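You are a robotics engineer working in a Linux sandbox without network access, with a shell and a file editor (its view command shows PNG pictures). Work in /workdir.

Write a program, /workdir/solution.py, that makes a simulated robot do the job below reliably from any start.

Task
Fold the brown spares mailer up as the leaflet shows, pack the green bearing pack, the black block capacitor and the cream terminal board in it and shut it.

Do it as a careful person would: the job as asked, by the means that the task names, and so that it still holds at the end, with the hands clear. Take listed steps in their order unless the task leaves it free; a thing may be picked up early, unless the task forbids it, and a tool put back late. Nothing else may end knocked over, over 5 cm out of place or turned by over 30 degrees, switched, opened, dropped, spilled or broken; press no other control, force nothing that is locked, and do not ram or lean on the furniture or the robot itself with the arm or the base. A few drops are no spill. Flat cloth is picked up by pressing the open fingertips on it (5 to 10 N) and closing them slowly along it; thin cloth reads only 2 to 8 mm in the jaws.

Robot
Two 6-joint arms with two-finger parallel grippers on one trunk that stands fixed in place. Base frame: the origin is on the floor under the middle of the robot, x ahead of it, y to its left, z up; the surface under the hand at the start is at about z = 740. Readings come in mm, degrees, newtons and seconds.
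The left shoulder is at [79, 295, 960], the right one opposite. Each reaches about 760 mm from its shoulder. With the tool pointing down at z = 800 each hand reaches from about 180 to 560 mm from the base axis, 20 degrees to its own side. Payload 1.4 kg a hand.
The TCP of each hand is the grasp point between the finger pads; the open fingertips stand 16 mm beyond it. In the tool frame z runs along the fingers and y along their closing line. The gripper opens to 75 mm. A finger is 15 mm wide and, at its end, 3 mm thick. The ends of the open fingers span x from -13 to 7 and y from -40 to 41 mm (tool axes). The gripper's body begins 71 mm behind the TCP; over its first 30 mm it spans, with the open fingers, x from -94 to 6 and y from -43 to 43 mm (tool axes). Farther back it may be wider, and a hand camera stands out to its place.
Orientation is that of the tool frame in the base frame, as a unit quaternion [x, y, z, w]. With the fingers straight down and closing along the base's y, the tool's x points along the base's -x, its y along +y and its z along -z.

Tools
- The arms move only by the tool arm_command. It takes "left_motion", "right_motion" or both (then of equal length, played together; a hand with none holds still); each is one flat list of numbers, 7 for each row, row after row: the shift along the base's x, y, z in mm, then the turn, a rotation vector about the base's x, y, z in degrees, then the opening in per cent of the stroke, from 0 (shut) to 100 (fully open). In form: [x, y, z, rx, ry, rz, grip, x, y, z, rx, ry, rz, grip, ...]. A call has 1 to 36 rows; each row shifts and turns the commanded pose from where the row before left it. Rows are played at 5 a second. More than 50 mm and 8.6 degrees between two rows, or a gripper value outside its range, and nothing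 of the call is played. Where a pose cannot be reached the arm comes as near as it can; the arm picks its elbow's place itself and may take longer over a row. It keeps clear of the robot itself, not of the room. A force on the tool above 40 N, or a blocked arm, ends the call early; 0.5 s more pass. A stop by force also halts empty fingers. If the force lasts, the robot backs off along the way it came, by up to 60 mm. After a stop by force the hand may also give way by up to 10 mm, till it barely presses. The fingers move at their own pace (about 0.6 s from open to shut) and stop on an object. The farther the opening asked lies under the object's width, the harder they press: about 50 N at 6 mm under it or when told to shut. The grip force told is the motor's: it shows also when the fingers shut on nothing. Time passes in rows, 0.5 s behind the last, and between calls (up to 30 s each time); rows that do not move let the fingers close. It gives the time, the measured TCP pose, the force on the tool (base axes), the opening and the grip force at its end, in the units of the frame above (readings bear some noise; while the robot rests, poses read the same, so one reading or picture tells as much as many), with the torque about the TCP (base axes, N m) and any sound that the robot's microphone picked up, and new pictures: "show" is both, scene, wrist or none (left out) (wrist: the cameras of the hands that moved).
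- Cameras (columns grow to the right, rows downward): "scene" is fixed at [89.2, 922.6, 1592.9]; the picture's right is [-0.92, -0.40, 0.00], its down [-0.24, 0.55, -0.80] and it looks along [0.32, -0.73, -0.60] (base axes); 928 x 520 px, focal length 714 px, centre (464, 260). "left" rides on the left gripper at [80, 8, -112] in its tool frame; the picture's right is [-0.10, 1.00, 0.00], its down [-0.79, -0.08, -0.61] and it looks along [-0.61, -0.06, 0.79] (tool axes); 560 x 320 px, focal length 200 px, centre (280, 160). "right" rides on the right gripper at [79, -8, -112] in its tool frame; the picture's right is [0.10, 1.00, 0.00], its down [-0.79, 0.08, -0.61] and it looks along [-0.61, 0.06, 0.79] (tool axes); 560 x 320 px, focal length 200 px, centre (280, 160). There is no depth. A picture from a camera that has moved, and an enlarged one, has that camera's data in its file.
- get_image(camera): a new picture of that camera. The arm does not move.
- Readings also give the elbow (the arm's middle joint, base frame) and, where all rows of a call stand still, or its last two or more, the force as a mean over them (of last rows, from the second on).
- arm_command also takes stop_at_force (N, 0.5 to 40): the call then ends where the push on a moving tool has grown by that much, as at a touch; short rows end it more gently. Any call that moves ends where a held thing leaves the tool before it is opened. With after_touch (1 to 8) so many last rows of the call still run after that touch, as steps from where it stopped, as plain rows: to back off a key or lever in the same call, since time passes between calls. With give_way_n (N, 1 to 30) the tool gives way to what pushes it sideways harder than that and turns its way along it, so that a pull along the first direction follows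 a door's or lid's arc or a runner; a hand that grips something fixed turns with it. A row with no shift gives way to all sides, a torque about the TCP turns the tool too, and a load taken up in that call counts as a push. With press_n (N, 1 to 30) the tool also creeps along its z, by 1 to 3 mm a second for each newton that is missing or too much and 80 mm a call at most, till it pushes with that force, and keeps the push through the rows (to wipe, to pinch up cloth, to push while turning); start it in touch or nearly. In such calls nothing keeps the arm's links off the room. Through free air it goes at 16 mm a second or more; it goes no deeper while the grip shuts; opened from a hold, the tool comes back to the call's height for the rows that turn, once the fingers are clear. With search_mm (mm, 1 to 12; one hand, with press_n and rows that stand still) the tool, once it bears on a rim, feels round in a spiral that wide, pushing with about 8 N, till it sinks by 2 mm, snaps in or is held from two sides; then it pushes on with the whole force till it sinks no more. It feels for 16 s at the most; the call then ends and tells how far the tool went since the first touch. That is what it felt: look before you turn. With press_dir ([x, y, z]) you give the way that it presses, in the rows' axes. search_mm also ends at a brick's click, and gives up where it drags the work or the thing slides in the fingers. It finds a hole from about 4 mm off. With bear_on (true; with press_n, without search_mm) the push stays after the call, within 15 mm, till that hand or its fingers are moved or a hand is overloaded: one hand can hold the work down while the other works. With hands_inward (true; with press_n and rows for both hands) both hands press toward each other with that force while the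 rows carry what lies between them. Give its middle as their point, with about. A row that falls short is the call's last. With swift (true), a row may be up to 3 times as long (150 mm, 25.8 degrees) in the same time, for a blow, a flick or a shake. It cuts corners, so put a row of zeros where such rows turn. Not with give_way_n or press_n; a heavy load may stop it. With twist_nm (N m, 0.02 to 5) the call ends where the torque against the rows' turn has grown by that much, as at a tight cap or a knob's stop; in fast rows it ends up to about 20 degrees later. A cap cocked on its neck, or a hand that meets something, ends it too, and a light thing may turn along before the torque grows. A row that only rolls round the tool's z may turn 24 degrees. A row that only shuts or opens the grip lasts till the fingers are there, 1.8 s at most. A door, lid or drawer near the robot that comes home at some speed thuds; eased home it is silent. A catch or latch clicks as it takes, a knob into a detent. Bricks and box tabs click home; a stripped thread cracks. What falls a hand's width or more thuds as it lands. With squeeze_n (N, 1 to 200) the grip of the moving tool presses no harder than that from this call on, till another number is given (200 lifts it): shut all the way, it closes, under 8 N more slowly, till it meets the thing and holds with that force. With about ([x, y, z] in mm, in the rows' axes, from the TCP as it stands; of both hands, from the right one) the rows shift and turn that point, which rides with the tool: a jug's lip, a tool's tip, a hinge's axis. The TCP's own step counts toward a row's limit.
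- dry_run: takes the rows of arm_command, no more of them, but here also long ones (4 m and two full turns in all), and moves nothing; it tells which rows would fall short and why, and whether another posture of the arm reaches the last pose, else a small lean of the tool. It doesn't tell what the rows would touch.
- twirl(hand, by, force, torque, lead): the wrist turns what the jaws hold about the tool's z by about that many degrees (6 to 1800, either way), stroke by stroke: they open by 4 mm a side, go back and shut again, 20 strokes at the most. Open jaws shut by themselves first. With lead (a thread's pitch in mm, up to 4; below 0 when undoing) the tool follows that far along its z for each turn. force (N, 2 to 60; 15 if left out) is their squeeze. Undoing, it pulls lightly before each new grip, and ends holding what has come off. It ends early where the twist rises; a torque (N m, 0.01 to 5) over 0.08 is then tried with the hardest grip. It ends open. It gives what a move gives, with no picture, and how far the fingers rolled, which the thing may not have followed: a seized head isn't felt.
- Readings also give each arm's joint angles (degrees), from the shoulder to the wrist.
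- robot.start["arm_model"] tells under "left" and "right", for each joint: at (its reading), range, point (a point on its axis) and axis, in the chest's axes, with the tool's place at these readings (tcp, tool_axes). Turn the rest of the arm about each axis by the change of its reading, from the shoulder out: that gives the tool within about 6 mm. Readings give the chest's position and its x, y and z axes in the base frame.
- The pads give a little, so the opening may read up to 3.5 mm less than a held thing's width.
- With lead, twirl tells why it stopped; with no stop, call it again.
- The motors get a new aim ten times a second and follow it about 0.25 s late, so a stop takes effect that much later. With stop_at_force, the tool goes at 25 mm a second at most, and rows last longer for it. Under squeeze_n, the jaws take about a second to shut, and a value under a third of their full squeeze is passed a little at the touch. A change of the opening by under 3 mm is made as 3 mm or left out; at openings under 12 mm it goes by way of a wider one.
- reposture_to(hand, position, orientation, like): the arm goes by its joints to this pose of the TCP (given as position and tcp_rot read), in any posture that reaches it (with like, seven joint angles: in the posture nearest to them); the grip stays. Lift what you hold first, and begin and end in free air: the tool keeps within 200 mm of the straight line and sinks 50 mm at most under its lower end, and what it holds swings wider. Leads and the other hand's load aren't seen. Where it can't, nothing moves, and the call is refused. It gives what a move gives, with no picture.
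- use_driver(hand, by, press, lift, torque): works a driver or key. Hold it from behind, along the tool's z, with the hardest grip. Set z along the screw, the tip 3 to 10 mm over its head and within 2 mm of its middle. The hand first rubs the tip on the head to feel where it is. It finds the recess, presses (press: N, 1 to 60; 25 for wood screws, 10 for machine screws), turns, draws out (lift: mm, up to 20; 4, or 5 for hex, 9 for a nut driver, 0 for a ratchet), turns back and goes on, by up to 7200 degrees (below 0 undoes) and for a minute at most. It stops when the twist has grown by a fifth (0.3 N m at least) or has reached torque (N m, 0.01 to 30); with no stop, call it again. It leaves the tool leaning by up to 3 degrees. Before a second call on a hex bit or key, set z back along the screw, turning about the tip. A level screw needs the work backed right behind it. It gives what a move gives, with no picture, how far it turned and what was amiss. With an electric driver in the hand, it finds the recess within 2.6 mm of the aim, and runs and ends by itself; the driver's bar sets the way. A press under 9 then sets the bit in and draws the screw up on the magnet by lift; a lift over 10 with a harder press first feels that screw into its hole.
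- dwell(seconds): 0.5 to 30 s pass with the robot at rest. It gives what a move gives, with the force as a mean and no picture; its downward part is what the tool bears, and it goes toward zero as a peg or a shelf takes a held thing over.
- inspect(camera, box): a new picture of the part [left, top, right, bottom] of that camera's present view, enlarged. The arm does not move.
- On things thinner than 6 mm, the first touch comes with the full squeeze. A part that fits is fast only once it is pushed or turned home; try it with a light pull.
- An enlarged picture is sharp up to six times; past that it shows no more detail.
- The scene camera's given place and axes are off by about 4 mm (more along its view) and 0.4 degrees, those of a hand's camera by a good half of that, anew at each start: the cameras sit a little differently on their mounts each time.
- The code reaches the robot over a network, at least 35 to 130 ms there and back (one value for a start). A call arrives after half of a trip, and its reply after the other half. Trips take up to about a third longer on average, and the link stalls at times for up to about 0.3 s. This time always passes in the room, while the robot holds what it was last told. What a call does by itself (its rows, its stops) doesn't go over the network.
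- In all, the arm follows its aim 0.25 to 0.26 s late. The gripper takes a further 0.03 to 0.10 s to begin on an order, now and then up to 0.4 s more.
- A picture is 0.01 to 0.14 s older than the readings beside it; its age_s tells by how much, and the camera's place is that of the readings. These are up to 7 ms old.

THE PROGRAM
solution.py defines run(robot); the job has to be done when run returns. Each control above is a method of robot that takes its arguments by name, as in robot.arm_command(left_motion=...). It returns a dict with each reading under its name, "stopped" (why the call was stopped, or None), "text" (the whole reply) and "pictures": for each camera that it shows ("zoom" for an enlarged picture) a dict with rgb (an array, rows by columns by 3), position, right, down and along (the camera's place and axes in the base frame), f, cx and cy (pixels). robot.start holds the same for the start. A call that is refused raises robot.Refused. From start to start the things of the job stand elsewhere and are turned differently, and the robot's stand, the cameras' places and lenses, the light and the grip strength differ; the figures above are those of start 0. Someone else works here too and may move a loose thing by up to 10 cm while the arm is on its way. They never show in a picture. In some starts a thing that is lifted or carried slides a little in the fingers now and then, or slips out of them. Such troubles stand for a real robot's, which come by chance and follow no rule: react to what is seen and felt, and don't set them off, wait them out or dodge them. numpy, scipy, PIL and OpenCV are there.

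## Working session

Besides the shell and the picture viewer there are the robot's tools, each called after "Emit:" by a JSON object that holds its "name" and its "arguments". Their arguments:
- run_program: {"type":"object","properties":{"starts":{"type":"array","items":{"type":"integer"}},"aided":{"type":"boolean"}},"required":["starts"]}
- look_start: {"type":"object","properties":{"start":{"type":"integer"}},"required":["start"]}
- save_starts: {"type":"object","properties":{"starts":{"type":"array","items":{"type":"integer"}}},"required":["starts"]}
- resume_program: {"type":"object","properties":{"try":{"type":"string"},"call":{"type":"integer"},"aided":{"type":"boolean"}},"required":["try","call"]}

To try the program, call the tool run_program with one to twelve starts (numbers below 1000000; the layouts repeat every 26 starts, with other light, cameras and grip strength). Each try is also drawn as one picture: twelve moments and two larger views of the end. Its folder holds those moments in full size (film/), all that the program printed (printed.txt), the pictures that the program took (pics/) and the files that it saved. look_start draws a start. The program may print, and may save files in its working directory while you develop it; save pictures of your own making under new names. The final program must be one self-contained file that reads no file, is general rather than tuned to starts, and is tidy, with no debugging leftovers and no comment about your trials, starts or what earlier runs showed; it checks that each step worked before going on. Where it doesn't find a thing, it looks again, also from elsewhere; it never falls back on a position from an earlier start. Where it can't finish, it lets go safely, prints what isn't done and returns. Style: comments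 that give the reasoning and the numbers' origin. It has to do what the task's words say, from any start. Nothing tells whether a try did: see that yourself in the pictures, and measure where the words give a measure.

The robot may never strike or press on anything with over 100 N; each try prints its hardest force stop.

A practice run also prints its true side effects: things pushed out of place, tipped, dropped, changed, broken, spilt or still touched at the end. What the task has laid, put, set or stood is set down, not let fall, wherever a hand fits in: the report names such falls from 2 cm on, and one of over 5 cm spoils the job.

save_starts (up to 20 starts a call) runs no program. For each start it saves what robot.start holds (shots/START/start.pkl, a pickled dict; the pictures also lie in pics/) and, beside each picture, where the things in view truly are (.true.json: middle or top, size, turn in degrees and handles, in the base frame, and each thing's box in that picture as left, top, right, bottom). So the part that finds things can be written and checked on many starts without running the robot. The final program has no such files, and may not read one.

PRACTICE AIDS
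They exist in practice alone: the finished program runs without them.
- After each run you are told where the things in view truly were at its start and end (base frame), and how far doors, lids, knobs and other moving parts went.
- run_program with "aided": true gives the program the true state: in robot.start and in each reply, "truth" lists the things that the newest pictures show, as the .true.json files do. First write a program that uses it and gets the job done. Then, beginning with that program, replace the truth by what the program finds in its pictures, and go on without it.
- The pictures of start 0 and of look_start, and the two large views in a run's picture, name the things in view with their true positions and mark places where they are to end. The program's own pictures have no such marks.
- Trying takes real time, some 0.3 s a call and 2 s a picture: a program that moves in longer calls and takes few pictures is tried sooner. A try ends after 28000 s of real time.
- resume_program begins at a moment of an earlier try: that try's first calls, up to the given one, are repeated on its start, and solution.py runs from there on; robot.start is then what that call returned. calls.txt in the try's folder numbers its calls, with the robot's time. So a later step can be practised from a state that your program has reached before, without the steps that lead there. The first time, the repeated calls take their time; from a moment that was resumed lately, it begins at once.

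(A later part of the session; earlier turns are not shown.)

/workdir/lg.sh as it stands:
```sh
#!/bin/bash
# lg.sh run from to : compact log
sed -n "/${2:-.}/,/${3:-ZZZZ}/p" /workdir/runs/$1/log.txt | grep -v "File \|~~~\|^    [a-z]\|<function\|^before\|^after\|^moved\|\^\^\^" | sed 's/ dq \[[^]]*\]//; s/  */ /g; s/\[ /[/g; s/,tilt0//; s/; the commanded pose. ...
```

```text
truly, at the end (base frame, mm): brown spares mailer middle [410.0, -5.0, 741.0], turned -86.0 degrees; green bearing pack middle [484.0, 325.0, 749.0], turned -88.0 degrees; brown spares mailer inside top [414.0, -5.0, 743.0], turned -86.0 degrees; cream terminal board middle [488.0, -333.0, 751.0], turned 84.0 degrees; brown spares mailer left inner wall middle [400.0, 130.0, 784.0], turned to 35.3 degrees (shut 90.0, open 0.0); brown spares mailer left lid wing middle [485.0, 99.0, 852.0], turned to 0.1 degrees (shut 90.0, open 0.0); brown spares mailer right lid wing middle [491.0, -96.0, 854.0], turned to 22.2 degrees (shut 90.0, open 0.0); brown spares mailer left front ear middle [368.0, 79.0, 772.0], turned to 86.9 degrees (shut 90.0, open 0.0); brown spares mailer right front ear middle [380.0, -94.0, 772.0], turned to 85.2 degrees (shut 90.0, open 0.0); brown spares mailer left wall top middle [399.0, 141.0, 755.0], turned to 69.1 degrees (shut 90.0, open 0.0); brown spares mailer tuck flap middle [510.0, 2.0, 929.0], turned to -0.9 degrees (shut 90.0, open 0.0); brown spares mailer right inner wall middle [422.0, -186.0, 747.0], turned to 9.5 degrees (shut 90.0, open 0.0); brown spares mailer left outer wall middle [401.0, 112.0, 747.0], turned to 10.0 degrees (shut 90.0, open 0.0); brown spares mailer left back ear middle [442.0, 85.0, 774.0], turned to 85.1 degrees (shut 90.0, open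 0.0); brown spares mailer right wall top middle [420.0, -154.0, 742.0], turned to 1.2 degrees (shut 90.0, open 0.0); brown spares mailer right back ear middle [454.0, -89.0, 774.0], turned to 84.7 degrees (shut 90.0, open 0.0)
truly, parts that move: brown spares mailer left inner wall turns from 90 (shut) to 0 (open) degrees: -0 at the start, -0 to 65.4 on the way, 35.3 at the end; brown spares mailer left wall top turns from 90 (shut) to 0 (open) degrees: -0 at the start, -0 to 124.8 on the way, 69.1 at the end; brown spares mailer left outer wall turns from 90 (shut) to 0 (open) degrees: -0 at the start, -3.2 to 27.7 on the way, 10 at the end; brown spares mailer left front ear turns from 90 (shut) to 0 (open) degrees: -0 at the start, -31.8 to 153.2 on the way, 86.9 at the end; brown spares mailer left back ear turns from 90 (shut) to 0 (open) degrees: -0 at the start, -3.4 to 146.1 on the way, 85.1 at the end; brown spares mailer front wall turns from 90 (shut) to 0 (open) degrees: -0 at the start, -0 to 147.8 on the way, 81.8 at the end; brown spares mailer right front ear turns from 90 (shut) to 0 (open) degrees: -0 at the start, -31.8 to 149.4 on the way, 85.2 at the end; brown spares mailer left lid wing turns from 90 (shut) to 0 (open) degrees: -0 at the start, -0 to 0.2 on the way, 0.1 at the end
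FAILED eft, True)
    ~~~~~~~~~~~~~~~^^^^^^^^^^^^^^^^^
  File "solution.py", line 2058, in latch_side
    raise Stuck(f"the {side}side wall did not latch")
<run_path>.Stuck: the left side wall did not latch

start 14: the program ran to its end; ended at 820 s after 391 calls; force stops 0; side effects: none; picture: runs/066_start14/film.png
truly, at the start (base frame, mm): brown spares mailer middle [420.0, -68.0, 741.0], turned -85.0 degrees; green bearing pack middle [546.0, 211.0, 749.0], turned 168.0 degrees; brown spares mailer inside top [424.0, -67.0, 743.0], turned -85.0 degrees; black block capacitor middle [446.0, 210.0, 750.0], turned 162.0 degrees; cream terminal board middle [537.0, -393.0, 751.0], turned 99.0 degrees; brown spares mailer right front ear middle [347.0, -185.0, 741.0], turned to -0.0 degrees (shut 90.0, open 0.0); brown spares mailer right outer wall middle [432.0, -184.0, 741.0], turned to -0.0 degrees (shut 90.0, open 0.0); brown spares mailer right wall top middle [435.0, -217.0, 741.0], turned to 0.0 degrees (shut 90.0, open 0.0); brown spares mailer front wall middle [336.0, -76.0, 741.0], turned to 0.0 degrees (shut 90.0, open 0.0); brown spares mailer right inner wall middle [438.0, -248.0, 741.0], turned to 0.0 degrees (shut 90.0, open 0.0); brown spares mailer right back ear middle [515.0, -169.0, 741.0], turned to 0.0 degrees (shut 90.0, open 0.0); brown spares mailer back wall middle [506.0, -59.0, 741.0], turned to -0.0 degrees (shut 90.0, open 0.0); brown spares mailer left front ear middle [326.0, 34.0, 741.0], turned to -0.0 degrees (shut 90.0, open 0.0); brown spares mailer left outer wall middle [409.0, 49.0, 741.0], turned to -0.0 degrees (shut 90.0, open 0.0); brown spares mailer right lid wing middle [599.0, -149.0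, 741.0], turned to 0.0 degrees (shut 90.0, open 0.0); brown spares mailer left wall top middle [406.0, 82.0, 741.0], turned to 0.0 degrees (shut 90.0, open 0.0)
truly, at the end (base frame, mm): brown spares mailer middle [410.0, -19.0, 741.0], turned -88.0 degrees; green bearing pack middle [408.0, 24.0, 752.0], turned 91.0 degrees; brown spares mailer inside top [414.0, -19.0, 743.0], turned -88.0 degrees; black block capacitor middle [410.0, -23.0, 753.0], turned -178.0 degrees; cream terminal board middle [411.0, -62.0, 754.0], turned -179.0 degrees; brown spares mailer right wall top middle [413.0, -104.0, 800.0], turned to 81.8 degrees (shut 90.0, open 0.0); brown spares mailer left wall top middle [408.0, 66.0, 800.0], turned to 80.9 degrees (shut 90.0, open 0.0); brown spares mailer right outer wall middle [413.0, -107.0, 771.0], turned to 89.6 degrees (shut 90.0, open 0.0); brown spares mailer right lid wing middle [413.0, -94.0, 776.0], turned to 94.0 degrees (shut 90.0, open 0.0); brown spares mailer right inner wall middle [412.0, -100.0, 772.0], turned to 97.4 degrees (shut 90.0, open 0.0); brown spares mailer left outer wall middle [407.0, 70.0, 771.0], turned to 89.6 degrees (shut 90.0, open 0.0); brown spares mailer left lid wing middle [408.0, 57.0, 776.0], turned to 94.1 degrees (shut 90.0, open 0.0); brown spares mailer left inner wall middle [408.0, 63.0, 772.0], turned to 98.3 degrees (shut 90.0, open 0.0); brown spares mailer lid middle [410.0, -19.0, 797.0], turned to 91.1 degrees (shut 90.0, open 0.0); brown spares mailer front wall middle [353.0, -20.0, 770.0], turned to 89.1 degrees (shut 90.0, open 0.0); brown spares mailer tuck flap middle [356.0, -20.0, 769.0], turned to 88.4 degrees (shut 90.0, open 0.0)
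truly, parts that move: brown spares mailer right front ear turns from 90 (shut) to 0 (open) degrees: -0 at the start, -27.9 to 150.8 on the way, 89.5 at the end; brown spares mailer right outer wall turns from 90 (shut) to 0 (open) degrees: -0 at the start, -0.1 to 90.4 on the way, 89.6 at the end; brown spares mailer right wall top turns from 90 (shut) to 0 (open) degrees: 0 at the start, 0 to 98.9 on the way, 81.8 at the end; brown spares mailer front wall turns from 90 (shut) to 0 (open) degrees: 0 at the start, -0.1 to 147 on the way, 89.1 at the end; brown spares mailer right inner wall turns from 90 (shut) to 0 (open) degrees: 0 at the start, -0.5 to 102 on the way, 97.4 at the end; brown spares mailer right back ear turns from 90 (shut) to 0 (open) degrees: 0 at the start, -4.7 to 148.1 on the way, 89.5 at the end; brown spares mailer back wall turns from 90 (shut) to 0 (open) degrees: -0 at the start, -0.1 to 137.1 on the way, 91.3 at the end; brown spares mailer left front ear turns from 90 (shut) to 0 (open) degrees: -0 at the start, -27.9 to 147.7 on the way, 89.5 at the end

start 16: the program ran to its end; ended at 1178 s after 600 calls; force stops 0; side effects: none; picture: runs/066_start16/film.png
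truly, at the start (base frame, mm): brown spares mailer middle [380.0, 100.0, 742.0], turned -111.0 degrees; green bearing pack middle [540.0, 225.0, 749.0], turned -122.0 degrees; brown spares mailer inside top [384.0, 99.0, 743.0], turned -111.0 degrees; black block capacitor middle [589.0, 393.0, 750.0], turned 100.0 degrees; cream terminal board middle [489.0, -236.0, 751.0], turned 22.0 degrees; brown spares mailer right front ear middle [262.0, 29.0, 742.0], turned to -0.0 degrees (shut 90.0, open 0.0); brown spares mailer right wall top middle [325.0, -39.0, 742.0], turned to -0.0 degrees (shut 90.0, open 0.0); brown spares mailer right outer wall middle [337.0, -9.0, 742.0], turned to -0.0 degrees (shut 90.0, open 0.0); brown spares mailer right inner wall middle [314.0, -69.0, 742.0], turned to -0.0 degrees (shut 90.0, open 0.0); brown spares mailer front wall middle [301.0, 131.0, 742.0], turned to -0.0 degrees (shut 90.0, open 0.0); brown spares mailer right back ear middle [418.0, -33.0, 742.0], turned to -0.0 degrees (shut 90.0, open 0.0); brown spares mailer left front ear middle [342.0, 233.0, 742.0], turned to -0.0 degrees (shut 90.0, open 0.0); brown spares mailer left outer wall middle [423.0, 210.0, 742.0], turned to -0.0 degrees (shut 90.0, open 0.0); brown spares mailer left wall top middle [435.0, 240.0, 742.0], turned to -0.0 degrees (shut 90.0, open 0.0); brown spares mailer back wall middle [460.0, 69.0, 742.0], turned to -0.1 degrees (shut 90.0, open 0.0); brown spares mailer left inner wall middle [446.0, 269.0, 742.0], turned to -0.0 degrees (shut 90.0, open 0.0)
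truly, at the end (base frame, mm): brown spares mailer middle [480.0, -8.0, 741.0], turned -72.0 degrees; green bearing pack middle [468.0, -7.0, 752.0], turned -164.0 degrees; brown spares mailer inside top [484.0, -6.0, 743.0], turned -72.0 degrees; black block capacitor middle [457.0, 41.0, 753.0], turned 13.0 degrees; cream terminal board middle [484.0, -49.0, 754.0], turned -163.0 degrees; brown spares mailer tuck flap middle [423.0, -25.0, 857.0], turned to 48.8 degrees (shut 90.0, open 0.0); brown spares mailer left lid wing middle [454.0, 64.0, 814.0], turned to 93.3 degrees (shut 90.0, open 0.0); brown spares mailer left wall top middle [454.0, 74.0, 800.0], turned to 81.1 degrees (shut 90.0, open 0.0); brown spares mailer right lid wing middle [500.0, -79.0, 814.0], turned to 97.6 degrees (shut 90.0, open 0.0); brown spares mailer left outer wall middle [453.0, 77.0, 771.0], turned to 89.6 degrees (shut 90.0, open 0.0); brown spares mailer left inner wall middle [455.0, 70.0, 772.0], turned to 98.1 degrees (shut 90.0, open 0.0); brown spares mailer right wall top middle [506.0, -89.0, 800.0], turned to 84.7 degrees (shut 90.0, open 0.0); brown spares mailer lid middle [490.0, -4.0, 831.0], turned to 53.6 degrees (shut 90.0, open 0.0); brown spares mailer front wall middle [426.0, -25.0, 770.0], turned to 90.9 degrees (shut 90.0, open 0.0); brown spares mailer right outer wall middle [507.0, -92.0, 771.0], turned to 89.5 degrees (shut 90.0, open 0.0); brown spares mailer back wall middle [533.0, 9.0, 771.0], turned to 91.3 degrees (shut 90.0, open 0.0)
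truly, parts that move: brown spares mailer right front ear turns from 90 (shut) to 0 (open) degrees: -0 at the start, -31.1 to 153 on the way, 89.5 at the end; brown spares mailer right wall top turns from 90 (shut) to 0 (open) degrees: -0 at the start, -0 to 98.9 on the way, 84.7 at the end; brown spares mailer right outer wall turns from 90 (shut) to 0 (open) degrees: -0 at the start, -0.1 to 90.5 on the way, 89.5 at the end; brown spares mailer right inner wall turns from 90 (shut) to 0 (open) degrees: -0 at the start, -0.5 to 101.9 on the way, 94.6 at the end; brown spares mailer front wall turns from 90 (shut) to 0 (open) degrees: -0 at the start, -0 to 147.7 on the way, 90.9 at the end; brown spares mailer right back ear turns from 90 (shut) to 0 (open) degrees: -0 at the start, -5.2 to 151.6 on the way, 89.5 at the end; brown spares mailer left front ear turns from 90 (shut) to 0 (open) degrees: -0 at the start, -31.1 to 152.7 on the way, 89.5 at the end; brown spares mailer left outer wall turns from 90 (shut) to 0 (open) degrees: -0 at the start, -0.3 to 90.5 on the way, 89.6 at the end
FAILED               ~~~~~~~~~~~~~~~~~~~~~~~~~~~~~~~~~~~~~~~~~~~~~~~~~~~~~^^
  File "solution.py", line 2207, in shut
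    raise Stuck("the lid did not stay shut")
<run_path>.Stuck: the lid did not stay shut

start 17: the program ran to its end; ended at 861 s after 389 calls; force stops 0; side effects: none; picture: runs/066_start17/film.png
truly, at the start (base frame, mm): brown spares mailer middle [493.0, 22.0, 742.0], turned -141.0 degrees; green bearing pack middle [439.0, 220.0, 749.0], turned -101.0 degrees; brown spares mailer inside top [495.0, 19.0, 743.0], turned -141.0 degrees; black block capacitor middle [455.0, 365.0, 750.0], turned 79.0 degrees; cream terminal board middle [405.0, -330.0, 751.0], turned -33.0 degrees; brown spares mailer right inner wall middle [351.0, -92.0, 742.0], turned to -0.0 degrees (shut 90.0, open 0.0); brown spares mailer right wall top middle [376.0, -72.0, 742.0], turned to -0.0 degrees (shut 90.0, open 0.0); brown spares mailer right front ear middle [354.0, 18.0, 742.0], turned to -0.0 degrees (shut 90.0, open 0.0); brown spares mailer right outer wall middle [401.0, -52.0, 742.0], turned to -0.0 degrees (shut 90.0, open 0.0); brown spares mailer right back ear middle [460.0, -113.0, 742.0], turned to -0.0 degrees (shut 90.0, open 0.0); brown spares mailer front wall middle [439.0, 88.0, 742.0], turned to -0.0 degrees (shut 90.0, open 0.0); brown spares mailer back wall middle [547.0, -45.0, 742.0], turned to -0.1 degrees (shut 90.0, open 0.0); brown spares mailer right lid wing middle [523.0, -172.0, 742.0], turned to -0.0 degrees (shut 90.0, open 0.0); brown spares mailer left front ear middle [525.0, 156.0, 742.0], turned to -0.0 degrees (shut 90.0, open 0.0); brown spares mailer lid middle [599.0, -110.0, 742.0], turned to -0.0 degrees (shut 90.0, open 0.0); brown spares mailer left outer wall middle [584.0, 96.0, 742.0], turned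 to -0.0 degrees (shut 90.0, open 0.0)
truly, at the end (base frame, mm): brown spares mailer middle [415.0, -4.0, 741.0], turned -85.0 degrees; green bearing pack middle [414.0, -6.0, 752.0], turned -174.0 degrees; brown spares mailer inside top [419.0, -4.0, 743.0], turned -85.0 degrees; black block capacitor middle [410.0, 40.0, 753.0], turned 5.0 degrees; cream terminal board middle [419.0, -49.0, 754.0], turned -175.0 degrees; brown spares mailer right wall top middle [423.0, -89.0, 800.0], turned to 81.4 degrees (shut 90.0, open 0.0); brown spares mailer left wall top middle [408.0, 81.0, 800.0], turned to 80.8 degrees (shut 90.0, open 0.0); brown spares mailer right outer wall middle [423.0, -92.0, 771.0], turned to 89.6 degrees (shut 90.0, open 0.0); brown spares mailer right lid wing middle [422.0, -79.0, 776.0], turned to 95.2 degrees (shut 90.0, open 0.0); brown spares mailer right inner wall middle [423.0, -85.0, 772.0], turned to 97.8 degrees (shut 90.0, open 0.0); brown spares mailer left outer wall middle [407.0, 84.0, 771.0], turned to 89.6 degrees (shut 90.0, open 0.0); brown spares mailer left lid wing middle [409.0, 71.0, 776.0], turned to 93.3 degrees (shut 90.0, open 0.0); brown spares mailer left inner wall middle [408.0, 77.0, 772.0], turned to 98.4 degrees (shut 90.0, open 0.0); brown spares mailer lid middle [416.0, -4.0, 797.0], turned to 91.1 degrees (shut 90.0, open 0.0); brown spares mailer front wall middle [359.0, -9.0, 770.0], turned to 89.1 degrees (shut 90.0, open 0.0); brown spares mailer tuck flap middle [362.0, -9.0, 769.0], turned to 88.5 degrees (shut 90.0, open 0.0)
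truly, parts that move: brown spares mailer right inner wall turns from 90 (shut) to 0 (open) degrees: -0 at the start, -0.2 to 102.5 on the way, 97.8 at the end; brown spares mailer right wall top turns from 90 (shut) to 0 (open) degrees: -0 at the start, -0 to 99.1 on the way, 81.4 at the end; brown spares mailer right front ear turns from 90 (shut) to 0 (open) degrees: -0 at the start, -20.4 to 150.9 on the way, 89.5 at the end; brown spares mailer right outer wall turns from 90 (shut) to 0 (open) degrees: -0 at the start, -0.1 to 90.4 on the way, 89.6 at the end; brown spares mailer right back ear turns from 90 (shut) to 0 (open) degrees: -0 at the start, -7.6 to 148.8 on the way, 89.5 at the end; brown spares mailer front wall turns from 90 (shut) to 0 (open) degrees: -0 at the start, -0.2 to 143.7 on the way, 89.1 at the end; brown spares mailer back wall turns from 90 (shut) to 0 (open) degrees: -0.1 at the start, -0.1 to 138.5 on the way, 91.3 at the end; brown spares mailer right lid wing turns from 90 (shut) to 0 (open) degrees: -0 at the start, -0 to 162.5 on the way, 95.2 at the end

start 19: the program ran to its end; ended at 821 s after 402 calls; force stops 0; side effects: none; picture: runs/066_start19/film.png
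truly, at the start (base frame, mm): brown spares mailer middle [408.0, 32.0, 742.0], turned -153.0 degrees; green bearing pack middle [306.0, 298.0, 749.0], turned -29.0 degrees; brown spares mailer inside top [410.0, 28.0, 743.0], turned -153.0 degrees; black block capacitor middle [524.0, 265.0, 750.0], turned 73.0 degrees; cream terminal board middle [317.0, -369.0, 751.0], turned -3.0 degrees; brown spares mailer front wall middle [369.0, 108.0, 742.0], turned to -0.0 degrees (shut 90.0, open 0.0); brown spares mailer right inner wall middle [247.0, -52.0, 742.0], turned to -0.0 degrees (shut 90.0, open 0.0); brown spares mailer right wall top middle [275.0, -37.0, 742.0], turned to -0.0 degrees (shut 90.0, open 0.0); brown spares mailer right outer wall middle [304.0, -22.0, 742.0], turned to -0.0 degrees (shut 90.0, open 0.0); brown spares mailer left front ear middle [467.0, 157.0, 742.0], turned to -0.0 degrees (shut 90.0, open 0.0); brown spares mailer right back ear middle [349.0, -93.0, 742.0], turned to -0.0 degrees (shut 90.0, open 0.0); brown spares mailer right front ear middle [272.0, 56.0, 742.0], turned to -0.0 degrees (shut 90.0, open 0.0); brown spares mailer right lid wing middle [399.0, -164.0, 742.0], turned to -0.0 degrees (shut 90.0, open 0.0); brown spares mailer left outer wall middle [513.0, 86.0, 742.0], turned to -0.0 degrees (shut 90.0, open 0.0); brown spares mailer back wall middle [448.0, -44.0, 742.0], turned to -0.1 degrees (shut 90.0, open 0.0); brown spares mailer left wall top middle [541.0, 101.0, 742.0], turned to -0.0 degrees (shut 90.0, open 0.0)
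truly, at the end (base frame, mm): brown spares mailer middle [407.0, 25.0, 741.0], turned -87.0 degrees; brown spares mailer inside top [411.0, 26.0, 743.0], turned -87.0 degrees; brown spares mailer left wall top middle [401.0, 110.0, 800.0], turned to 80.3 degrees (shut 90.0, open 0.0); brown spares mailer left front ear middle [369.0, 108.0, 770.0], turned to 89.5 degrees (shut 90.0, open 0.0); brown spares mailer right wall top middle [412.0, -60.0, 800.0], turned to 81.0 degrees (shut 90.0, open 0.0); brown spares mailer left outer wall middle [401.0, 114.0, 771.0], turned to 89.6 degrees (shut 90.0, open 0.0); brown spares mailer left lid wing middle [402.0, 100.0, 776.0], turned to 95.4 degrees (shut 90.0, open 0.0); brown spares mailer left inner wall middle [402.0, 107.0, 772.0], turned to 98.9 degrees (shut 90.0, open 0.0); brown spares mailer left back ear middle [432.0, 112.0, 769.0], turned to 89.5 degrees (shut 90.0, open 0.0); brown spares mailer right front ear middle [380.0, -61.0, 770.0], turned to 89.5 degrees (shut 90.0, open 0.0); brown spares mailer lid middle [407.0, 25.0, 797.0], turned to 91.3 degrees (shut 90.0, open 0.0); brown spares mailer right outer wall middle [412.0, -63.0, 771.0], turned to 89.6 degrees (shut 90.0, open 0.0); brown spares mailer right lid wing middle [412.0, -50.0, 776.0], turned to 92.9 degrees (shut 90.0, open 0.0); brown spares mailer right inner wall middle [411.0, -56.0, 772.0], turned to 98.2 degrees (shut 90.0, open 0.0); brown spares mailer front wall middle [350.0, 22.0, 770.0], turned to 89.2 degrees (shut 90.0, open 0.0); brown spares mailer tuck flap middle [353.0, 22.0, 769.0], turned to 88.2 degrees (shut 90.0, open 0.0)
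truly, parts that move: brown spares mailer front wall turns from 90 (shut) to 0 (open) degrees: -0 at the start, -0 to 147 on the way, 89.2 at the end; brown spares mailer right inner wall turns from 90 (shut) to 0 (open) degrees: -0 at the start, -0.5 to 103.9 on the way, 98.2 at the end; brown spares mailer right wall top turns from 90 (shut) to 0 (open) degrees: -0 at the start, -0 to 98.3 on the way, 81 at the end; brown spares mailer right outer wall turns from 90 (shut) to 0 (open) degrees: -0 at the start, -0.1 to 90.4 on the way, 89.6 at the end; brown spares mailer left front ear turns from 90 (shut) to 0 (open) degrees: -0 at the start, -28 to 146.3 on the way, 89.5 at the end; brown spares mailer right back ear turns from 90 (shut) to 0 (open) degrees: -0 at the start, -4.1 to 145.3 on the way, 89.5 at the end; brown spares mailer right front ear turns from 90 (shut) to 0 (open) degrees: -0 at the start, -28 to 150.1 on the way, 89.5 at the end; brown spares mailer right lid wing turns from 90 (shut) to 0 (open) degrees: -0 at the start, -1 to 157.9 on the way, 92.9 at the end

start 20: the program ran to its end; ended at 784 s after 334 calls; force stops 0; side effects: none; picture: runs/066_start20/film.png
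truly, at the start (base frame, mm): brown spares mailer middle [345.0, 20.0, 742.0], turned -46.0 degrees; green bearing pack middle [375.0, 310.0, 749.0], turned 134.0 degrees; brown spares mailer inside top [348.0, 23.0, 743.0], turned -46.0 degrees; black block capacitor middle [259.0, 279.0, 750.0], turned -80.0 degrees; cream terminal board middle [345.0, -245.0, 751.0], turned 30.0 degrees; brown spares mailer left lid wing middle [400.0, 209.0, 742.0], turned to -0.0 degrees (shut 90.0, open 0.0); brown spares mailer left back ear middle [330.0, 158.0, 742.0], turned to -0.0 degrees (shut 90.0, open 0.0); brown spares mailer front wall middle [284.0, -39.0, 742.0], turned to -0.0 degrees (shut 90.0, open 0.0); brown spares mailer lid middle [468.0, 137.0, 742.0], turned to -0.0 degrees (shut 90.0, open 0.0); brown spares mailer right front ear middle [360.0, -117.0, 742.0], turned to -0.0 degrees (shut 90.0, open 0.0); brown spares mailer back wall middle [407.0, 79.0, 742.0], turned to -0.1 degrees (shut 90.0, open 0.0); brown spares mailer tuck flap middle [526.0, 193.0, 742.0], turned to 0.0 degrees (shut 90.0, open 0.0); brown spares mailer left front ear middle [208.0, 41.0, 742.0], turned to -0.0 degrees (shut 90.0, open 0.0); brown spares mailer left outer wall middle [264.0, 105.0, 742.0], turned to -0.0 degrees (shut 90.0, open 0.0); brown spares mailer left wall top middle [242.0, 128.0, 742.0], turned to -0.0 degrees (shut 90.0, open 0.0); brown spares mailer left inner wall middle [220.0, 151.0, 742.0], turned to -0.0 degrees (shut 90.0, open 0.0)
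truly, at the end (base frame, mm): brown spares mailer middle [422.0, 34.0, 741.0], turned -91.0 degrees; green bearing pack middle [429.0, 346.0, 749.0], turned 98.0 degrees; brown spares mailer inside top [426.0, 34.0, 743.0], turned -91.0 degrees; black block capacitor middle [277.0, 348.0, 750.0], turned 59.0 degrees; cream terminal board middle [470.0, -347.0, 751.0], turned -5.0 degrees; brown spares mailer left lid wing middle [479.0, 131.0, 855.0], turned to 0.2 degrees (shut 90.0, open 0.0); brown spares mailer tuck flap middle [476.0, 33.0, 935.0], turned to -0.9 degrees (shut 90.0, open 0.0); brown spares mailer left wall top middle [424.0, 119.0, 800.0], turned to 79.7 degrees (shut 90.0, open 0.0); brown spares mailer right lid wing middle [454.0, -48.0, 855.0], turned to 79.5 degrees (shut 90.0, open 0.0); brown spares mailer right wall top middle [419.0, -79.0, 797.0], turned to 38.3 degrees (shut 90.0, open 0.0); brown spares mailer left outer wall middle [424.0, 122.0, 771.0], turned to 89.6 degrees (shut 90.0, open 0.0); brown spares mailer left inner wall middle [424.0, 115.0, 772.0], turned to 99.4 degrees (shut 90.0, open 0.0); brown spares mailer lid middle [477.0, 33.0, 854.0], turned to -0.8 degrees (shut 90.0, open 0.0); brown spares mailer right inner wall middle [420.0, -50.0, 801.0], turned to 75.6 degrees (shut 90.0, open 0.0); brown spares mailer front wall middle [365.0, 35.0, 770.0], turned to 89.7 degrees (shut 90.0, open 0.0); brown spares mailer right front ear middle [388.0, -51.0, 769.0], turned to 87.5 degrees (shut 90.0, open 0.0)
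truly, parts that move: brown spares mailer left lid wing turns from 90 (shut) to 0 (open) degrees: -0 at the start, -0 to 0.2 on the way, 0.2 at the end; brown spares mailer left back ear turns from 90 (shut) to 0 (open) degrees: -0 at the start, -2 to 151.5 on the way, 89.5 at the end; brown spares mailer front wall turns from 90 (shut) to 0 (open) degrees: -0 at the start, -0 to 144.2 on the way, 89.7 at the end; brown spares mailer lid turns from 90 (shut) to 0 (open) degrees: -0 at the start, -14.5 to 2 on the way, -0.8 at the end; brown spares mailer right front ear turns from 90 (shut) to 0 (open) degrees: -0 at the start, -21.7 to 147 on the way, 87.5 at the end; brown spares mailer back wall turns from 90 (shut) to 0 (open) degrees: -0.1 at the start, -0.1 to 135.4 on the way, 91.3 at the end; brown spares mailer tuck flap turns from 90 (shut) to 0 (open) degrees: 0 at the start, -1.4 to 0.2 on the way, -0.9 at the end; brown spares mailer left front ear turns from 90 (shut) to 0 (open) degrees: -0 at the start, -21.7 to 148.6 on the way, 89.5 at the end
FAILED  False)
    ~~~~~~~~~~~~~~~^^^^^^^^^^^^^^^^^^^
  File "solution.py", line 2058, in latch_side
    raise Stuck(f"the {side}side wall did not latch")
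<run_path>.Stuck: the right side wall did not latch

start 21: the program ran to its end; ended at 819 s after 384 calls; force stops 1, the hardest at 40 N; side effects: none; picture: runs/066_start21/film.png
truly, at the start (base frame, mm): brown spares mailer middle [417.0, 68.0, 742.0], turned -74.0 degrees; green bearing pack middle [324.0, 344.0, 749.0], turned -179.0 degrees; brown spares mailer inside top [421.0, 69.0, 743.0], turned -74.0 degrees; black block capacitor middle [467.0, 368.0, 750.0], turned -173.0 degrees; cream terminal board middle [501.0, -198.0, 751.0], turned -19.0 degrees; brown spares mailer right front ear middle [366.0, -61.0, 742.0], turned to -0.0 degrees (shut 90.0, open 0.0); brown spares mailer front wall middle [335.0, 45.0, 742.0], turned to -0.0 degrees (shut 90.0, open 0.0); brown spares mailer left inner wall middle [367.0, 243.0, 742.0], turned to -0.0 degrees (shut 90.0, open 0.0); brown spares mailer left wall top middle [376.0, 212.0, 742.0], turned to -0.0 degrees (shut 90.0, open 0.0); brown spares mailer left outer wall middle [385.0, 181.0, 742.0], turned to -0.0 degrees (shut 90.0, open 0.0); brown spares mailer left front ear middle [306.0, 151.0, 742.0], turned to -0.0 degrees (shut 90.0, open 0.0); brown spares mailer right outer wall middle [449.0, -45.0, 742.0], turned to -0.0 degrees (shut 90.0, open 0.0); brown spares mailer right wall top middle [458.0, -76.0, 742.0], turned to -0.0 degrees (shut 90.0, open 0.0); brown spares mailer right inner wall middle [467.0, -106.0, 742.0], turned to -0.0 degrees (shut 90.0, open 0.0); brown spares mailer left back ear middle [468.0, 197.0, 742.0], turned to -0.0 degrees (shut 90.0, open 0.0); brown spares mailer right back ear middle [528.0, -14.0, 742.0], turned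 to -0.0 degrees (shut 90.0, open 0.0)
truly, at the end (base frame, mm): brown spares mailer middle [421.0, -1.0, 741.0], turned -90.0 degrees; brown spares mailer inside top [425.0, -1.0, 743.0], turned -90.0 degrees; cream terminal board middle [417.0, -48.0, 754.0], turned -179.0 degrees; brown spares mailer right wall top middle [422.0, -87.0, 800.0], turned to 81.2 degrees (shut 90.0, open 0.0); brown spares mailer left wall top middle [421.0, 84.0, 800.0], turned to 80.9 degrees (shut 90.0, open 0.0); brown spares mailer right front ear middle [390.0, -87.0, 770.0], turned to 89.5 degrees (shut 90.0, open 0.0); brown spares mailer left front ear middle [389.0, 84.0, 770.0], turned to 89.5 degrees (shut 90.0, open 0.0); brown spares mailer right outer wall middle [422.0, -90.0, 771.0], turned to 89.6 degrees (shut 90.0, open 0.0); brown spares mailer left outer wall middle [421.0, 87.0, 771.0], turned to 89.6 degrees (shut 90.0, open 0.0); brown spares mailer right lid wing middle [422.0, -77.0, 776.0], turned to 94.1 degrees (shut 90.0, open 0.0); brown spares mailer right inner wall middle [422.0, -83.0, 772.0], turned to 98.0 degrees (shut 90.0, open 0.0); brown spares mailer left lid wing middle [421.0, 74.0, 776.0], turned to 94.3 degrees (shut 90.0, open 0.0); brown spares mailer left inner wall middle [421.0, 80.0, 772.0], turned to 98.3 degrees (shut 90.0, open 0.0); brown spares mailer right back ear middle [453.0, -86.0, 769.0], turned to 89.5 degrees (shut 90.0, open 0.0); brown spares mailer left back ear middle [452.0, 84.0, 769.0], turned to 89.5 degrees (shut 90.0, open 0.0); brown spares mailer lid middle [422.0, -1.0, 797.0], turned to 91.1 degrees (shut 90.0, open 0.0)
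truly, parts that move: brown spares mailer right front ear turns from 90 (shut) to 0 (open) degrees: -0 at the start, -27.9 to 154.5 on the way, 89.5 at the end; brown spares mailer front wall turns from 90 (shut) to 0 (open) degrees: -0 at the start, -0.1 to 146.7 on the way, 89.1 at the end; brown spares mailer left inner wall turns from 90 (shut) to 0 (open) degrees: -0 at the start, -0.2 to 105.5 on the way, 98.3 at the end; brown spares mailer left wall top turns from 90 (shut) to 0 (open) degrees: -0 at the start, -0.1 to 98.5 on the way, 80.9 at the end; brown spares mailer left outer wall turns from 90 (shut) to 0 (open) degrees: -0 at the start, -0.1 to 90.5 on the way, 89.6 at the end; brown spares mailer left front ear turns from 90 (shut) to 0 (open) degrees: -0 at the start, -27.9 to 151.2 on the way, 89.5 at the end; brown spares mailer right outer wall turns from 90 (shut) to 0 (open) degrees: -0 at the start, -0.2 to 90.4 on the way, 89.6 at the end; brown spares mailer right wall top turns from 90 (shut) to 0 (open) degrees: -0 at the start, -0 to 99.1 on the way, 81.2 at the end

start 23: the program ran to its end; ended at 903 s after 430 calls; force stops 1, the hardest at 40 N; side effects: none; picture: runs/066_start23/film.png
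truly, at the start (base frame, mm): brown spares mailer middle [413.0, -8.0, 742.0], turned 4.0 degrees; green bearing pack middle [275.0, 357.0, 749.0], turned -93.0 degrees; brown spares mailer inside top [412.0, -4.0, 743.0], turned 4.0 degrees; black block capacitor middle [489.0, 311.0, 750.0], turned -102.0 degrees; cream terminal board middle [519.0, -186.0, 751.0], turned -67.0 degrees; brown spares mailer tuck flap middle [395.0, 241.0, 742.0], turned to 0.0 degrees (shut 90.0, open 0.0); brown spares mailer left lid wing middle [303.0, 155.0, 742.0], turned to -0.0 degrees (shut 90.0, open 0.0); brown spares mailer lid middle [401.0, 161.0, 742.0], turned to -0.0 degrees (shut 90.0, open 0.0); brown spares mailer left wall top middle [263.0, -18.0, 742.0], turned to -0.0 degrees (shut 90.0, open 0.0); brown spares mailer left inner wall middle [232.0, -21.0, 742.0], turned to -0.0 degrees (shut 90.0, open 0.0); brown spares mailer left front ear middle [309.0, -99.0, 742.0], turned to -0.0 degrees (shut 90.0, open 0.0); brown spares mailer left outer wall middle [295.0, -16.0, 742.0], turned to -0.0 degrees (shut 90.0, open 0.0); brown spares mailer left back ear middle [297.0, 68.0, 742.0], turned to -0.0 degrees (shut 90.0, open 0.0); brown spares mailer back wall middle [407.0, 78.0, 742.0], turned to -0.1 degrees (shut 90.0, open 0.0); brown spares mailer right lid wing middle [499.0, 169.0, 742.0], turned to -0.0 degrees (shut 90.0, open 0.0); brown spares mailer front wall middle [419.0, -93.0, 742.0], turned to -0.0 degrees (shut 90.0, open 0.0)
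truly, at the end (base frame, mm): brown spares mailer middle [424.0, 2.0, 741.0], turned -89.0 degrees; brown spares mailer inside top [428.0, 2.0, 743.0], turned -89.0 degrees; black block capacitor middle [424.0, -5.0, 753.0], turned -178.0 degrees; cream terminal board middle [423.0, -45.0, 754.0], turned 1.0 degrees; brown spares mailer left wall top middle [422.0, 87.0, 800.0], turned to 81.6 degrees (shut 90.0, open 0.0); brown spares mailer right wall top middle [427.0, -83.0, 800.0], turned to 81.4 degrees (shut 90.0, open 0.0); brown spares mailer right front ear middle [395.0, -84.0, 770.0], turned to 89.5 degrees (shut 90.0, open 0.0); brown spares mailer left front ear middle [390.0, 86.0, 770.0], turned to 89.5 degrees (shut 90.0, open 0.0); brown spares mailer left outer wall middle [422.0, 90.0, 771.0], turned to 89.6 degrees (shut 90.0, open 0.0); brown spares mailer right outer wall middle [427.0, -87.0, 771.0], turned to 89.6 degrees (shut 90.0, open 0.0); brown spares mailer left lid wing middle [423.0, 77.0, 776.0], turned to 95.5 degrees (shut 90.0, open 0.0); brown spares mailer right lid wing middle [427.0, -73.0, 776.0], turned to 94.8 degrees (shut 90.0, open 0.0); brown spares mailer left inner wall middle [422.0, 83.0, 772.0], turned to 97.6 degrees (shut 90.0, open 0.0); brown spares mailer right inner wall middle [426.0, -80.0, 772.0], turned to 97.8 degrees (shut 90.0, open 0.0); brown spares mailer left back ear middle [453.0, 88.0, 769.0], turned to 89.5 degrees (shut 90.0, open 0.0); brown spares mailer right back ear middle [457.0, -83.0, 769.0], turned to 89.5 degrees (shut 90.0, open 0.0)
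truly, parts that move: brown spares mailer tuck flap turns from 90 (shut) to 0 (open) degrees: 0 at the start, -1.4 to 124.6 on the way, 88.4 at the end; brown spares mailer left lid wing turns from 90 (shut) to 0 (open) degrees: -0 at the start, -0 to 162 on the way, 95.5 at the end; brown spares mailer lid turns from 90 (shut) to 0 (open) degrees: -0 at the start, -45.7 to 91.1 on the way, 91.1 at the end; brown spares mailer left wall top turns from 90 (shut) to 0 (open) degrees: -0 at the start, -0.2 to 98 on the way, 81.6 at the end; brown spares mailer left inner wall turns from 90 (shut) to 0 (open) degrees: -0 at the start, -0.3 to 102.5 on the way, 97.6 at the end; brown spares mailer left front ear turns from 90 (shut) to 0 (open) degrees: -0 at the start, -29.5 to 150.8 on the way, 89.5 at the end; brown spares mailer left outer wall turns from 90 (shut) to 0 (open) degrees: -0 at the start, -0.1 to 90.4 on the way, 89.6 at the end; brown spares mailer left back ear turns from 90 (shut) to 0 (open) degrees: -0 at the start, -4.7 to 145.6 on the way, 89.5 at the end

start 24: the program ran to its end; ended at 1051 s after 506 calls; force stops 3, the hardest at 40 N; side effects: none; picture: runs/066_start24/film.png
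truly, at the start (base frame, mm): brown spares mailer middle [499.0, -73.0, 742.0], turned 59.0 degrees; green bearing pack middle [474.0, 231.0, 749.0], turned 51.0 degrees; brown spares mailer inside top [496.0, -71.0, 743.0], turned 59.0 degrees; black block capacitor middle [620.0, 203.0, 750.0], turned -24.0 degrees; cream terminal board middle [536.0, -452.0, 751.0], turned 161.0 degrees; brown spares mailer left lid wing middle [303.0, -68.0, 742.0], turned to -0.0 degrees (shut 90.0, open 0.0); brown spares mailer left back ear middle [370.0, -123.0, 742.0], turned to -0.0 degrees (shut 90.0, open 0.0); brown spares mailer left wall top middle [421.0, -201.0, 742.0], turned to -0.0 degrees (shut 90.0, open 0.0); brown spares mailer left outer wall middle [438.0, -173.0, 742.0], turned to -0.0 degrees (shut 90.0, open 0.0); brown spares mailer left inner wall middle [405.0, -228.0, 742.0], turned to -0.0 degrees (shut 90.0, open 0.0); brown spares mailer lid middle [355.0, 15.0, 742.0], turned to -0.0 degrees (shut 90.0, open 0.0); brown spares mailer back wall middle [426.0, -29.0, 742.0], turned to -0.1 degrees (shut 90.0, open 0.0); brown spares mailer tuck flap middle [286.0, 57.0, 742.0], turned to 0.0 degrees (shut 90.0, open 0.0); brown spares mailer left front ear middle [514.0, -211.0, 742.0], turned to -0.0 degrees (shut 90.0, open 0.0); brown spares mailer right lid wing middle [405.0, 99.0, 742.0], turned to -0.0 degrees (shut 90.0, open 0.0); brown spares mailer right back ear middle [484.0, 64.0, 742.0], turned to -0.0 degrees (shut 90.0, open 0.0)
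truly, at the end (base frame, mm): brown spares mailer middle [407.0, 2.0, 741.0], turned -85.0 degrees; green bearing pack middle [403.0, -1.0, 752.0], turned 5.0 degrees; brown spares mailer inside top [411.0, 3.0, 743.0], turned -85.0 degrees; black block capacitor middle [398.0, 45.0, 753.0], turned -175.0 degrees; cream terminal board middle [409.0, -45.0, 754.0], turned 5.0 degrees; brown spares mailer left wall top middle [399.0, 87.0, 800.0], turned to 80.2 degrees (shut 90.0, open 0.0); brown spares mailer right wall top middle [415.0, -82.0, 800.0], turned to 81.8 degrees (shut 90.0, open 0.0); brown spares mailer left outer wall middle [399.0, 91.0, 771.0], turned to 89.6 degrees (shut 90.0, open 0.0); brown spares mailer left lid wing middle [401.0, 77.0, 776.0], turned to 94.4 degrees (shut 90.0, open 0.0); brown spares mailer left inner wall middle [400.0, 83.0, 772.0], turned to 98.9 degrees (shut 90.0, open 0.0); brown spares mailer right outer wall middle [416.0, -86.0, 771.0], turned to 89.6 degrees (shut 90.0, open 0.0); brown spares mailer right lid wing middle [415.0, -73.0, 776.0], turned to 94.0 degrees (shut 90.0, open 0.0); brown spares mailer right inner wall middle [415.0, -79.0, 772.0], turned to 97.5 degrees (shut 90.0, open 0.0); brown spares mailer lid middle [408.0, 2.0, 797.0], turned to 91.1 degrees (shut 90.0, open 0.0); brown spares mailer front wall middle [351.0, -3.0, 770.0], turned to 89.1 degrees (shut 90.0, open 0.0); brown spares mailer tuck flap middle [354.0, -3.0, 769.0], turned to 88.5 degrees (shut 90.0, open 0.0)
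truly, parts that move: brown spares mailer left lid wing turns from 90 (shut) to 0 (open) degrees: -0 at the start, -0 to 159.8 on the way, 94.4 at the end; brown spares mailer left back ear turns from 90 (shut) to 0 (open) degrees: -0 at the start, -3.2 to 150.6 on the way, 89.5 at the end; brown spares mailer left wall top turns from 90 (shut) to 0 (open) degrees: -0 at the start, -0.1 to 90.4 on the way, 80.2 at the end; brown spares mailer left outer wall turns from 90 (shut) to 0 (open) degrees: -0 at the start, -0.8 to 90.5 on the way, 89.6 at the end; brown spares mailer left inner wall turns from 90 (shut) to 0 (open) degrees: -0 at the start, -0.1 to 106 on the way, 98.9 at the end; brown spares mailer lid turns from 90 (shut) to 0 (open) degrees: -0 at the start, -45.7 to 91.1 on the way, 91.1 at the end; brown spares mailer back wall turns from 90 (shut) to 0 (open) degrees: -0.1 at the start, -0.1 to 136.2 on the way, 91.3 at the end; brown spares mailer tuck flap turns from 90 (shut) to 0 (open) degrees: 0 at the start, -1.3 to 119.6 on the way, 88.5 at the end

start 25: the program ran to its end; ended at 920 s after 443 calls; force stops 0; side effects: none; picture: runs/066_start25/film.png
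truly, at the start (base frame, mm): brown spares mailer middle [440.0, -17.0, 742.0], turned -27.0 degrees; green bearing pack middle [367.0, 289.0, 749.0], turned -93.0 degrees; brown spares mailer inside top [441.0, -14.0, 743.0], turned -27.0 degrees; black block capacitor middle [348.0, 192.0, 750.0], turned -147.0 degrees; cream terminal board middle [439.0, -350.0, 751.0], turned 49.0 degrees; brown spares mailer left front ear middle [303.0, -42.0, 742.0], turned to -0.0 degrees (shut 90.0, open 0.0); brown spares mailer front wall middle [401.0, -93.0, 742.0], turned to -0.0 degrees (shut 90.0, open 0.0); brown spares mailer left inner wall middle [278.0, 66.0, 741.0], turned to -0.0 degrees (shut 90.0, open 0.0); brown spares mailer left back ear middle [380.0, 108.0, 742.0], turned to -0.0 degrees (shut 90.0, open 0.0); brown spares mailer left wall top middle [306.0, 51.0, 742.0], turned to -0.0 degrees (shut 90.0, open 0.0); brown spares mailer left lid wing middle [430.0, 179.0, 742.0], turned to 0.0 degrees (shut 90.0, open 0.0); brown spares mailer left outer wall middle [335.0, 36.0, 742.0], turned to -0.1 degrees (shut 90.0, open 0.0); brown spares mailer right front ear middle [499.0, -142.0, 742.0], turned to -0.0 degrees (shut 90.0, open 0.0); brown spares mailer back wall middle [479.0, 59.0, 742.0], turned to -0.1 degrees (shut 90.0, open 0.0); brown spares mailer right outer wall middle [544.0, -71.0, 742.0], turned to -0.0 degrees (shut 90.0, open 0.0); brown spares mailer lid middle [517.0, 134.0, 742.0], turned to -0.0 degrees (shut 90.0, open 0.0)
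truly, at the end (base frame, mm): brown spares mailer middle [405.0, 3.0, 741.0], turned -88.0 degrees; green bearing pack middle [402.0, 2.0, 752.0], turned -179.0 degrees; brown spares mailer inside top [409.0, 3.0, 743.0], turned -88.0 degrees; cream terminal board middle [401.0, -41.0, 754.0], turned -178.0 degrees; brown spares mailer left wall top middle [403.0, 88.0, 800.0], turned to 78.9 degrees (shut 90.0, open 0.0); brown spares mailer right wall top middle [408.0, -82.0, 800.0], turned to 79.8 degrees (shut 90.0, open 0.0); brown spares mailer left front ear middle [371.0, 87.0, 770.0], turned to 89.5 degrees (shut 90.0, open 0.0); brown spares mailer right front ear middle [376.0, -83.0, 770.0], turned to 89.5 degrees (shut 90.0, open 0.0); brown spares mailer left outer wall middle [403.0, 92.0, 771.0], turned to 89.6 degrees (shut 90.0, open 0.0); brown spares mailer left lid wing middle [404.0, 78.0, 776.0], turned to 94.5 degrees (shut 90.0, open 0.0); brown spares mailer left inner wall middle [403.0, 85.0, 772.0], turned to 100.3 degrees (shut 90.0, open 0.0); brown spares mailer right outer wall middle [408.0, -85.0, 771.0], turned to 89.6 degrees (shut 90.0, open 0.0); brown spares mailer right lid wing middle [408.0, -72.0, 776.0], turned to 94.0 degrees (shut 90.0, open 0.0); brown spares mailer right inner wall middle [408.0, -78.0, 772.0], turned to 99.4 degrees (shut 90.0, open 0.0); brown spares mailer left back ear middle [434.0, 89.0, 769.0], turned to 89.5 degrees (shut 90.0, open 0.0); brown spares mailer right back ear middle [439.0, -81.0, 769.0], turned to 89.5 degrees (shut 90.0, open 0.0)
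truly, parts that move: brown spares mailer left front ear turns from 90 (shut) to 0 (open) degrees: -0 at the start, -10.7 to 151.3 on the way, 89.5 at the end; brown spares mailer front wall turns from 90 (shut) to 0 (open) degrees: -0 at the start, -0.1 to 140 on the way, 89.1 at the end; brown spares mailer left inner wall turns from 90 (shut) to 0 (open) degrees: -0 at the start, -0.2 to 106 on the way, 100.3 at the end; brown spares mailer left back ear turns from 90 (shut) to 0 (open) degrees: -0 at the start, -2.4 to 148.8 on the way, 89.5 at the end; brown spares mailer left wall top turns from 90 (shut) to 0 (open) degrees: -0 at the start, -0 to 86.1 on the way, 78.9 at the end; brown spares mailer left lid wing turns from 90 (shut) to 0 (open) degrees: 0 at the start, 0 to 159.6 on the way, 94.5 at the end; brown spares mailer left outer wall turns from 90 (shut) to 0 (open) degrees: -0.1 at the start, -0.1 to 90.5 on the way, 89.6 at the end; brown spares mailer right front ear turns from 90 (shut) to 0 (open) degrees: -0 at the start, -10.7 to 150 on the way, 89.5 at the end
```

```bash
cd /workdir; cp -r src tmp/src_066; for s in 3 10 13 14 16 17 19 20 21 23 24 25; do echo "$s: $(grep -h 'RETRY\|TROUBLE\|^ajar\|leant' runs/066_start$s/log.txt | sed "s/TROUBLE //; s/Stopped//; s/(the readings.*//; s/the force on the tool passed its limit at//; s/stopped in row//; s/RETRY/R/; s/[]['()]//g" | cut -c1-45 | tr '\n' ';')"; done; ./lg.sh 066_start13 'CHECKPOINT ears' | head -24 | cut -c1-200
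```

```text
3:  1 left hand: the arm was blocked hand on som;  !! 145 the right forearm leant on something;R front wall;R left inner wall;ajar -2.3;
10:  4 right hand:  40 N ;  !! 136 the right forearm leant on something;R left inner wall;ajar -1.5;
13: R right lid wing;R right front ear, right back ear;R right inner wall; 8 right hand:  40 N ;R side 0;R side 0;R left inner wall;R left inner wall;R side 0;R side 0;
14:   !! 121 the right forearm leant on something;R left inner wall;ajar -2.2;
16: R front wall;  !! 137 the right forearm leant on something;R right front ear, right back ear;R left inner wall;R right lid wing;ajar 3.4;R lid;ajar 3.3;R lid;ajar 3.4;R lid;ajar 3.3;R lid;ajar 3.2;R lid;
17: ajar -2.3;
19: R front wall;  !! 142 the right forearm leant on something;ajar -3.0;
20:   !! 133 the left forearm leant on something,;R right front ear;R side 0;the inner wall does not roll down;R side 0;the inner wall does not roll down;R side 0;the inner wall does not roll down;R side 0;
21: R front wall;  !! 116 the right forearm leant on something;  !! 119 the right forearm leant on something; 10 left hand:  40 N ;R right front ear;ajar -2.1;
23:  10 right hand:  40 N ;  !! 154 the right forearm leant on something;R left inner wall;ajar -2.4;
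24:  10 right hand:  40 N ; 10 right hand:  40 N ; 10 right hand:  40 N ;  !! 216 the right forearm leant on something;Droppeda part slipped from the fingers;ajar -3.0;
25: R front wall;R left lid wing;  !! 177 the right forearm leant on something;R left inner wall;ajar -2.2;

CHECKPOINT ears call 266
felt 7.3
[under] c274 t613 box(416,7,-92) FW88 LIW6 LWT0  l tip [209.9 -9.5 10.6] miss [-14.9 -4.5 2.5] F [-9.1 2.8 -3.1] gap 0.0
[propped] c280 t628 box(407,10,-95) BW81 LIW28 LWT3  l tip [78.4 -27.2 34.3] miss [-8.5 13.2 15.8] F [0.2 -0.3 0.1] gap 62.9
[rolled] c281 t631 box(407,10,-95)   l tip [84. -27.6 15.5] miss [-3.9 13.6 13.9] F [0.5 -0.5 2.1] gap 32.5
[pinched] c282 t633 box(407,10,-95) FW86 LFE86  l tip [91.6 -27.5 18. ] miss [-6.6 13.6 10. ] F [-0. 0.4 -1.8] gap 7.2
[down -7] c283 t635 box(405,11,-94) FW87 LFE89  l tip [91.1 -31. 15.8] miss [-4.1 17.1 11.6] F [2.7 -0.7 0.3] gap 5.1
[down -14] c284 t636 box(406,10,-95) LFE88  l tip [92.9 -28.8 16.4] miss [-4.1 14.8 10.8] F [1.8 -0.7 1.8] gap 9.5
[down -21] c285 t638 box(408,9,-96,tilt1) FW89 LFE86  l tip [94.2 -25.1 18. ] miss [-3.6 11.1 9.1] F [0.7 -0.7 2.1] gap 14.2
[look LOW] c291 t646 box(404,15,-94) BW78 FW86 LFE87  share 0.89 (403,14,-94) LOW2 FW80 BW78 lid-2 | d(-0.2,-0.8,0.1) FW-7 LWT+6 LIW-13
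RETRY side 0
CHECKPOINT retry291 call 291
[look ] c298 t669 box(412,2,-91) BW75 FW88  share 0.94 (413,1,-91) FW88 BW76 lid-2 | d(1.7,-0.6,0.5) ROW-3 LWT+7 LIW-11
felt 0.4
[under] c305 t685 box(412,2,-91)   l tip [190.9 -16.8 11.6] miss [4.1 2.8 -5.3] F [-0.3 0.4 -0. ] gap 0.0
[propped] c311 t701 box(391,-34,-93,tilt1) BW77 LFE74 LOW18  l tip [84.1 -26.3 36.8] miss [-14.1 12.3 13.3] F [-2.5 0.7 -1.2] gap 62.4
[rolled] c312 t704 box(393,-59,-93,tilt7) LFE57 LIW58 LOW28 LWT14  l tip [77.2 -17.5 22.2] miss [3. 3.5 7.2] F [1.1 -1.2 0. ] gap 33.1
[pinched] c313 t706 box(390,-52,-92) BW80 LFE69 LIW51 LOW19 LWT23  l tip [89.8 -22.4 23.6] miss [-4.8 8.5 4.4] F [-0.2 0.7 -3.6] gap 11.1
[down -7] c314 t708 box(388,-52,-92,tilt1) LIW39 LOW5 LWT59  l tip [94.5 -24.5 11.6] miss [-7.6 10.5 15.8] F [1.6 -2. -1.8] gap 4.4
[down -14] c315 t709 box(388,-52,-92,tilt2) LWT66  l tip [93.7 -24.1 10.8] miss [-4.9 10.1 16.4] F [1.6 -2. -1.1] gap 4.4
[down -21] c316 t710 box(387,-51,-93,tilt1) LFE72 LIW36 LOW3 LWT76  l tip [93.6 -24.3 10.7] miss [-3.1 10.3 16.4] F [1.5 -1.2 -2.3] gap 4.2
[look LOW] c322 t718 box(383,-54,-92) BW76 FW73 LIW29 LOW11 LWT38  share 0.93 (386,-55,-92) LOW9 FW70 BW76 lid-2 | d(3.5,-0.9,0.5) FW-3 LFE+16 LBE+3 LWT+40 LIW-41
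[look LOW] c325 t718 box(383,-54,-92)   share 0.92 (388,-55,-92) LOW9 FW69 BW77 lid-2 | d(5.2,-0.5,0.4) FW-4 RLW-3 LFE+15 LBE+5 LWT+43 LIW-46
```

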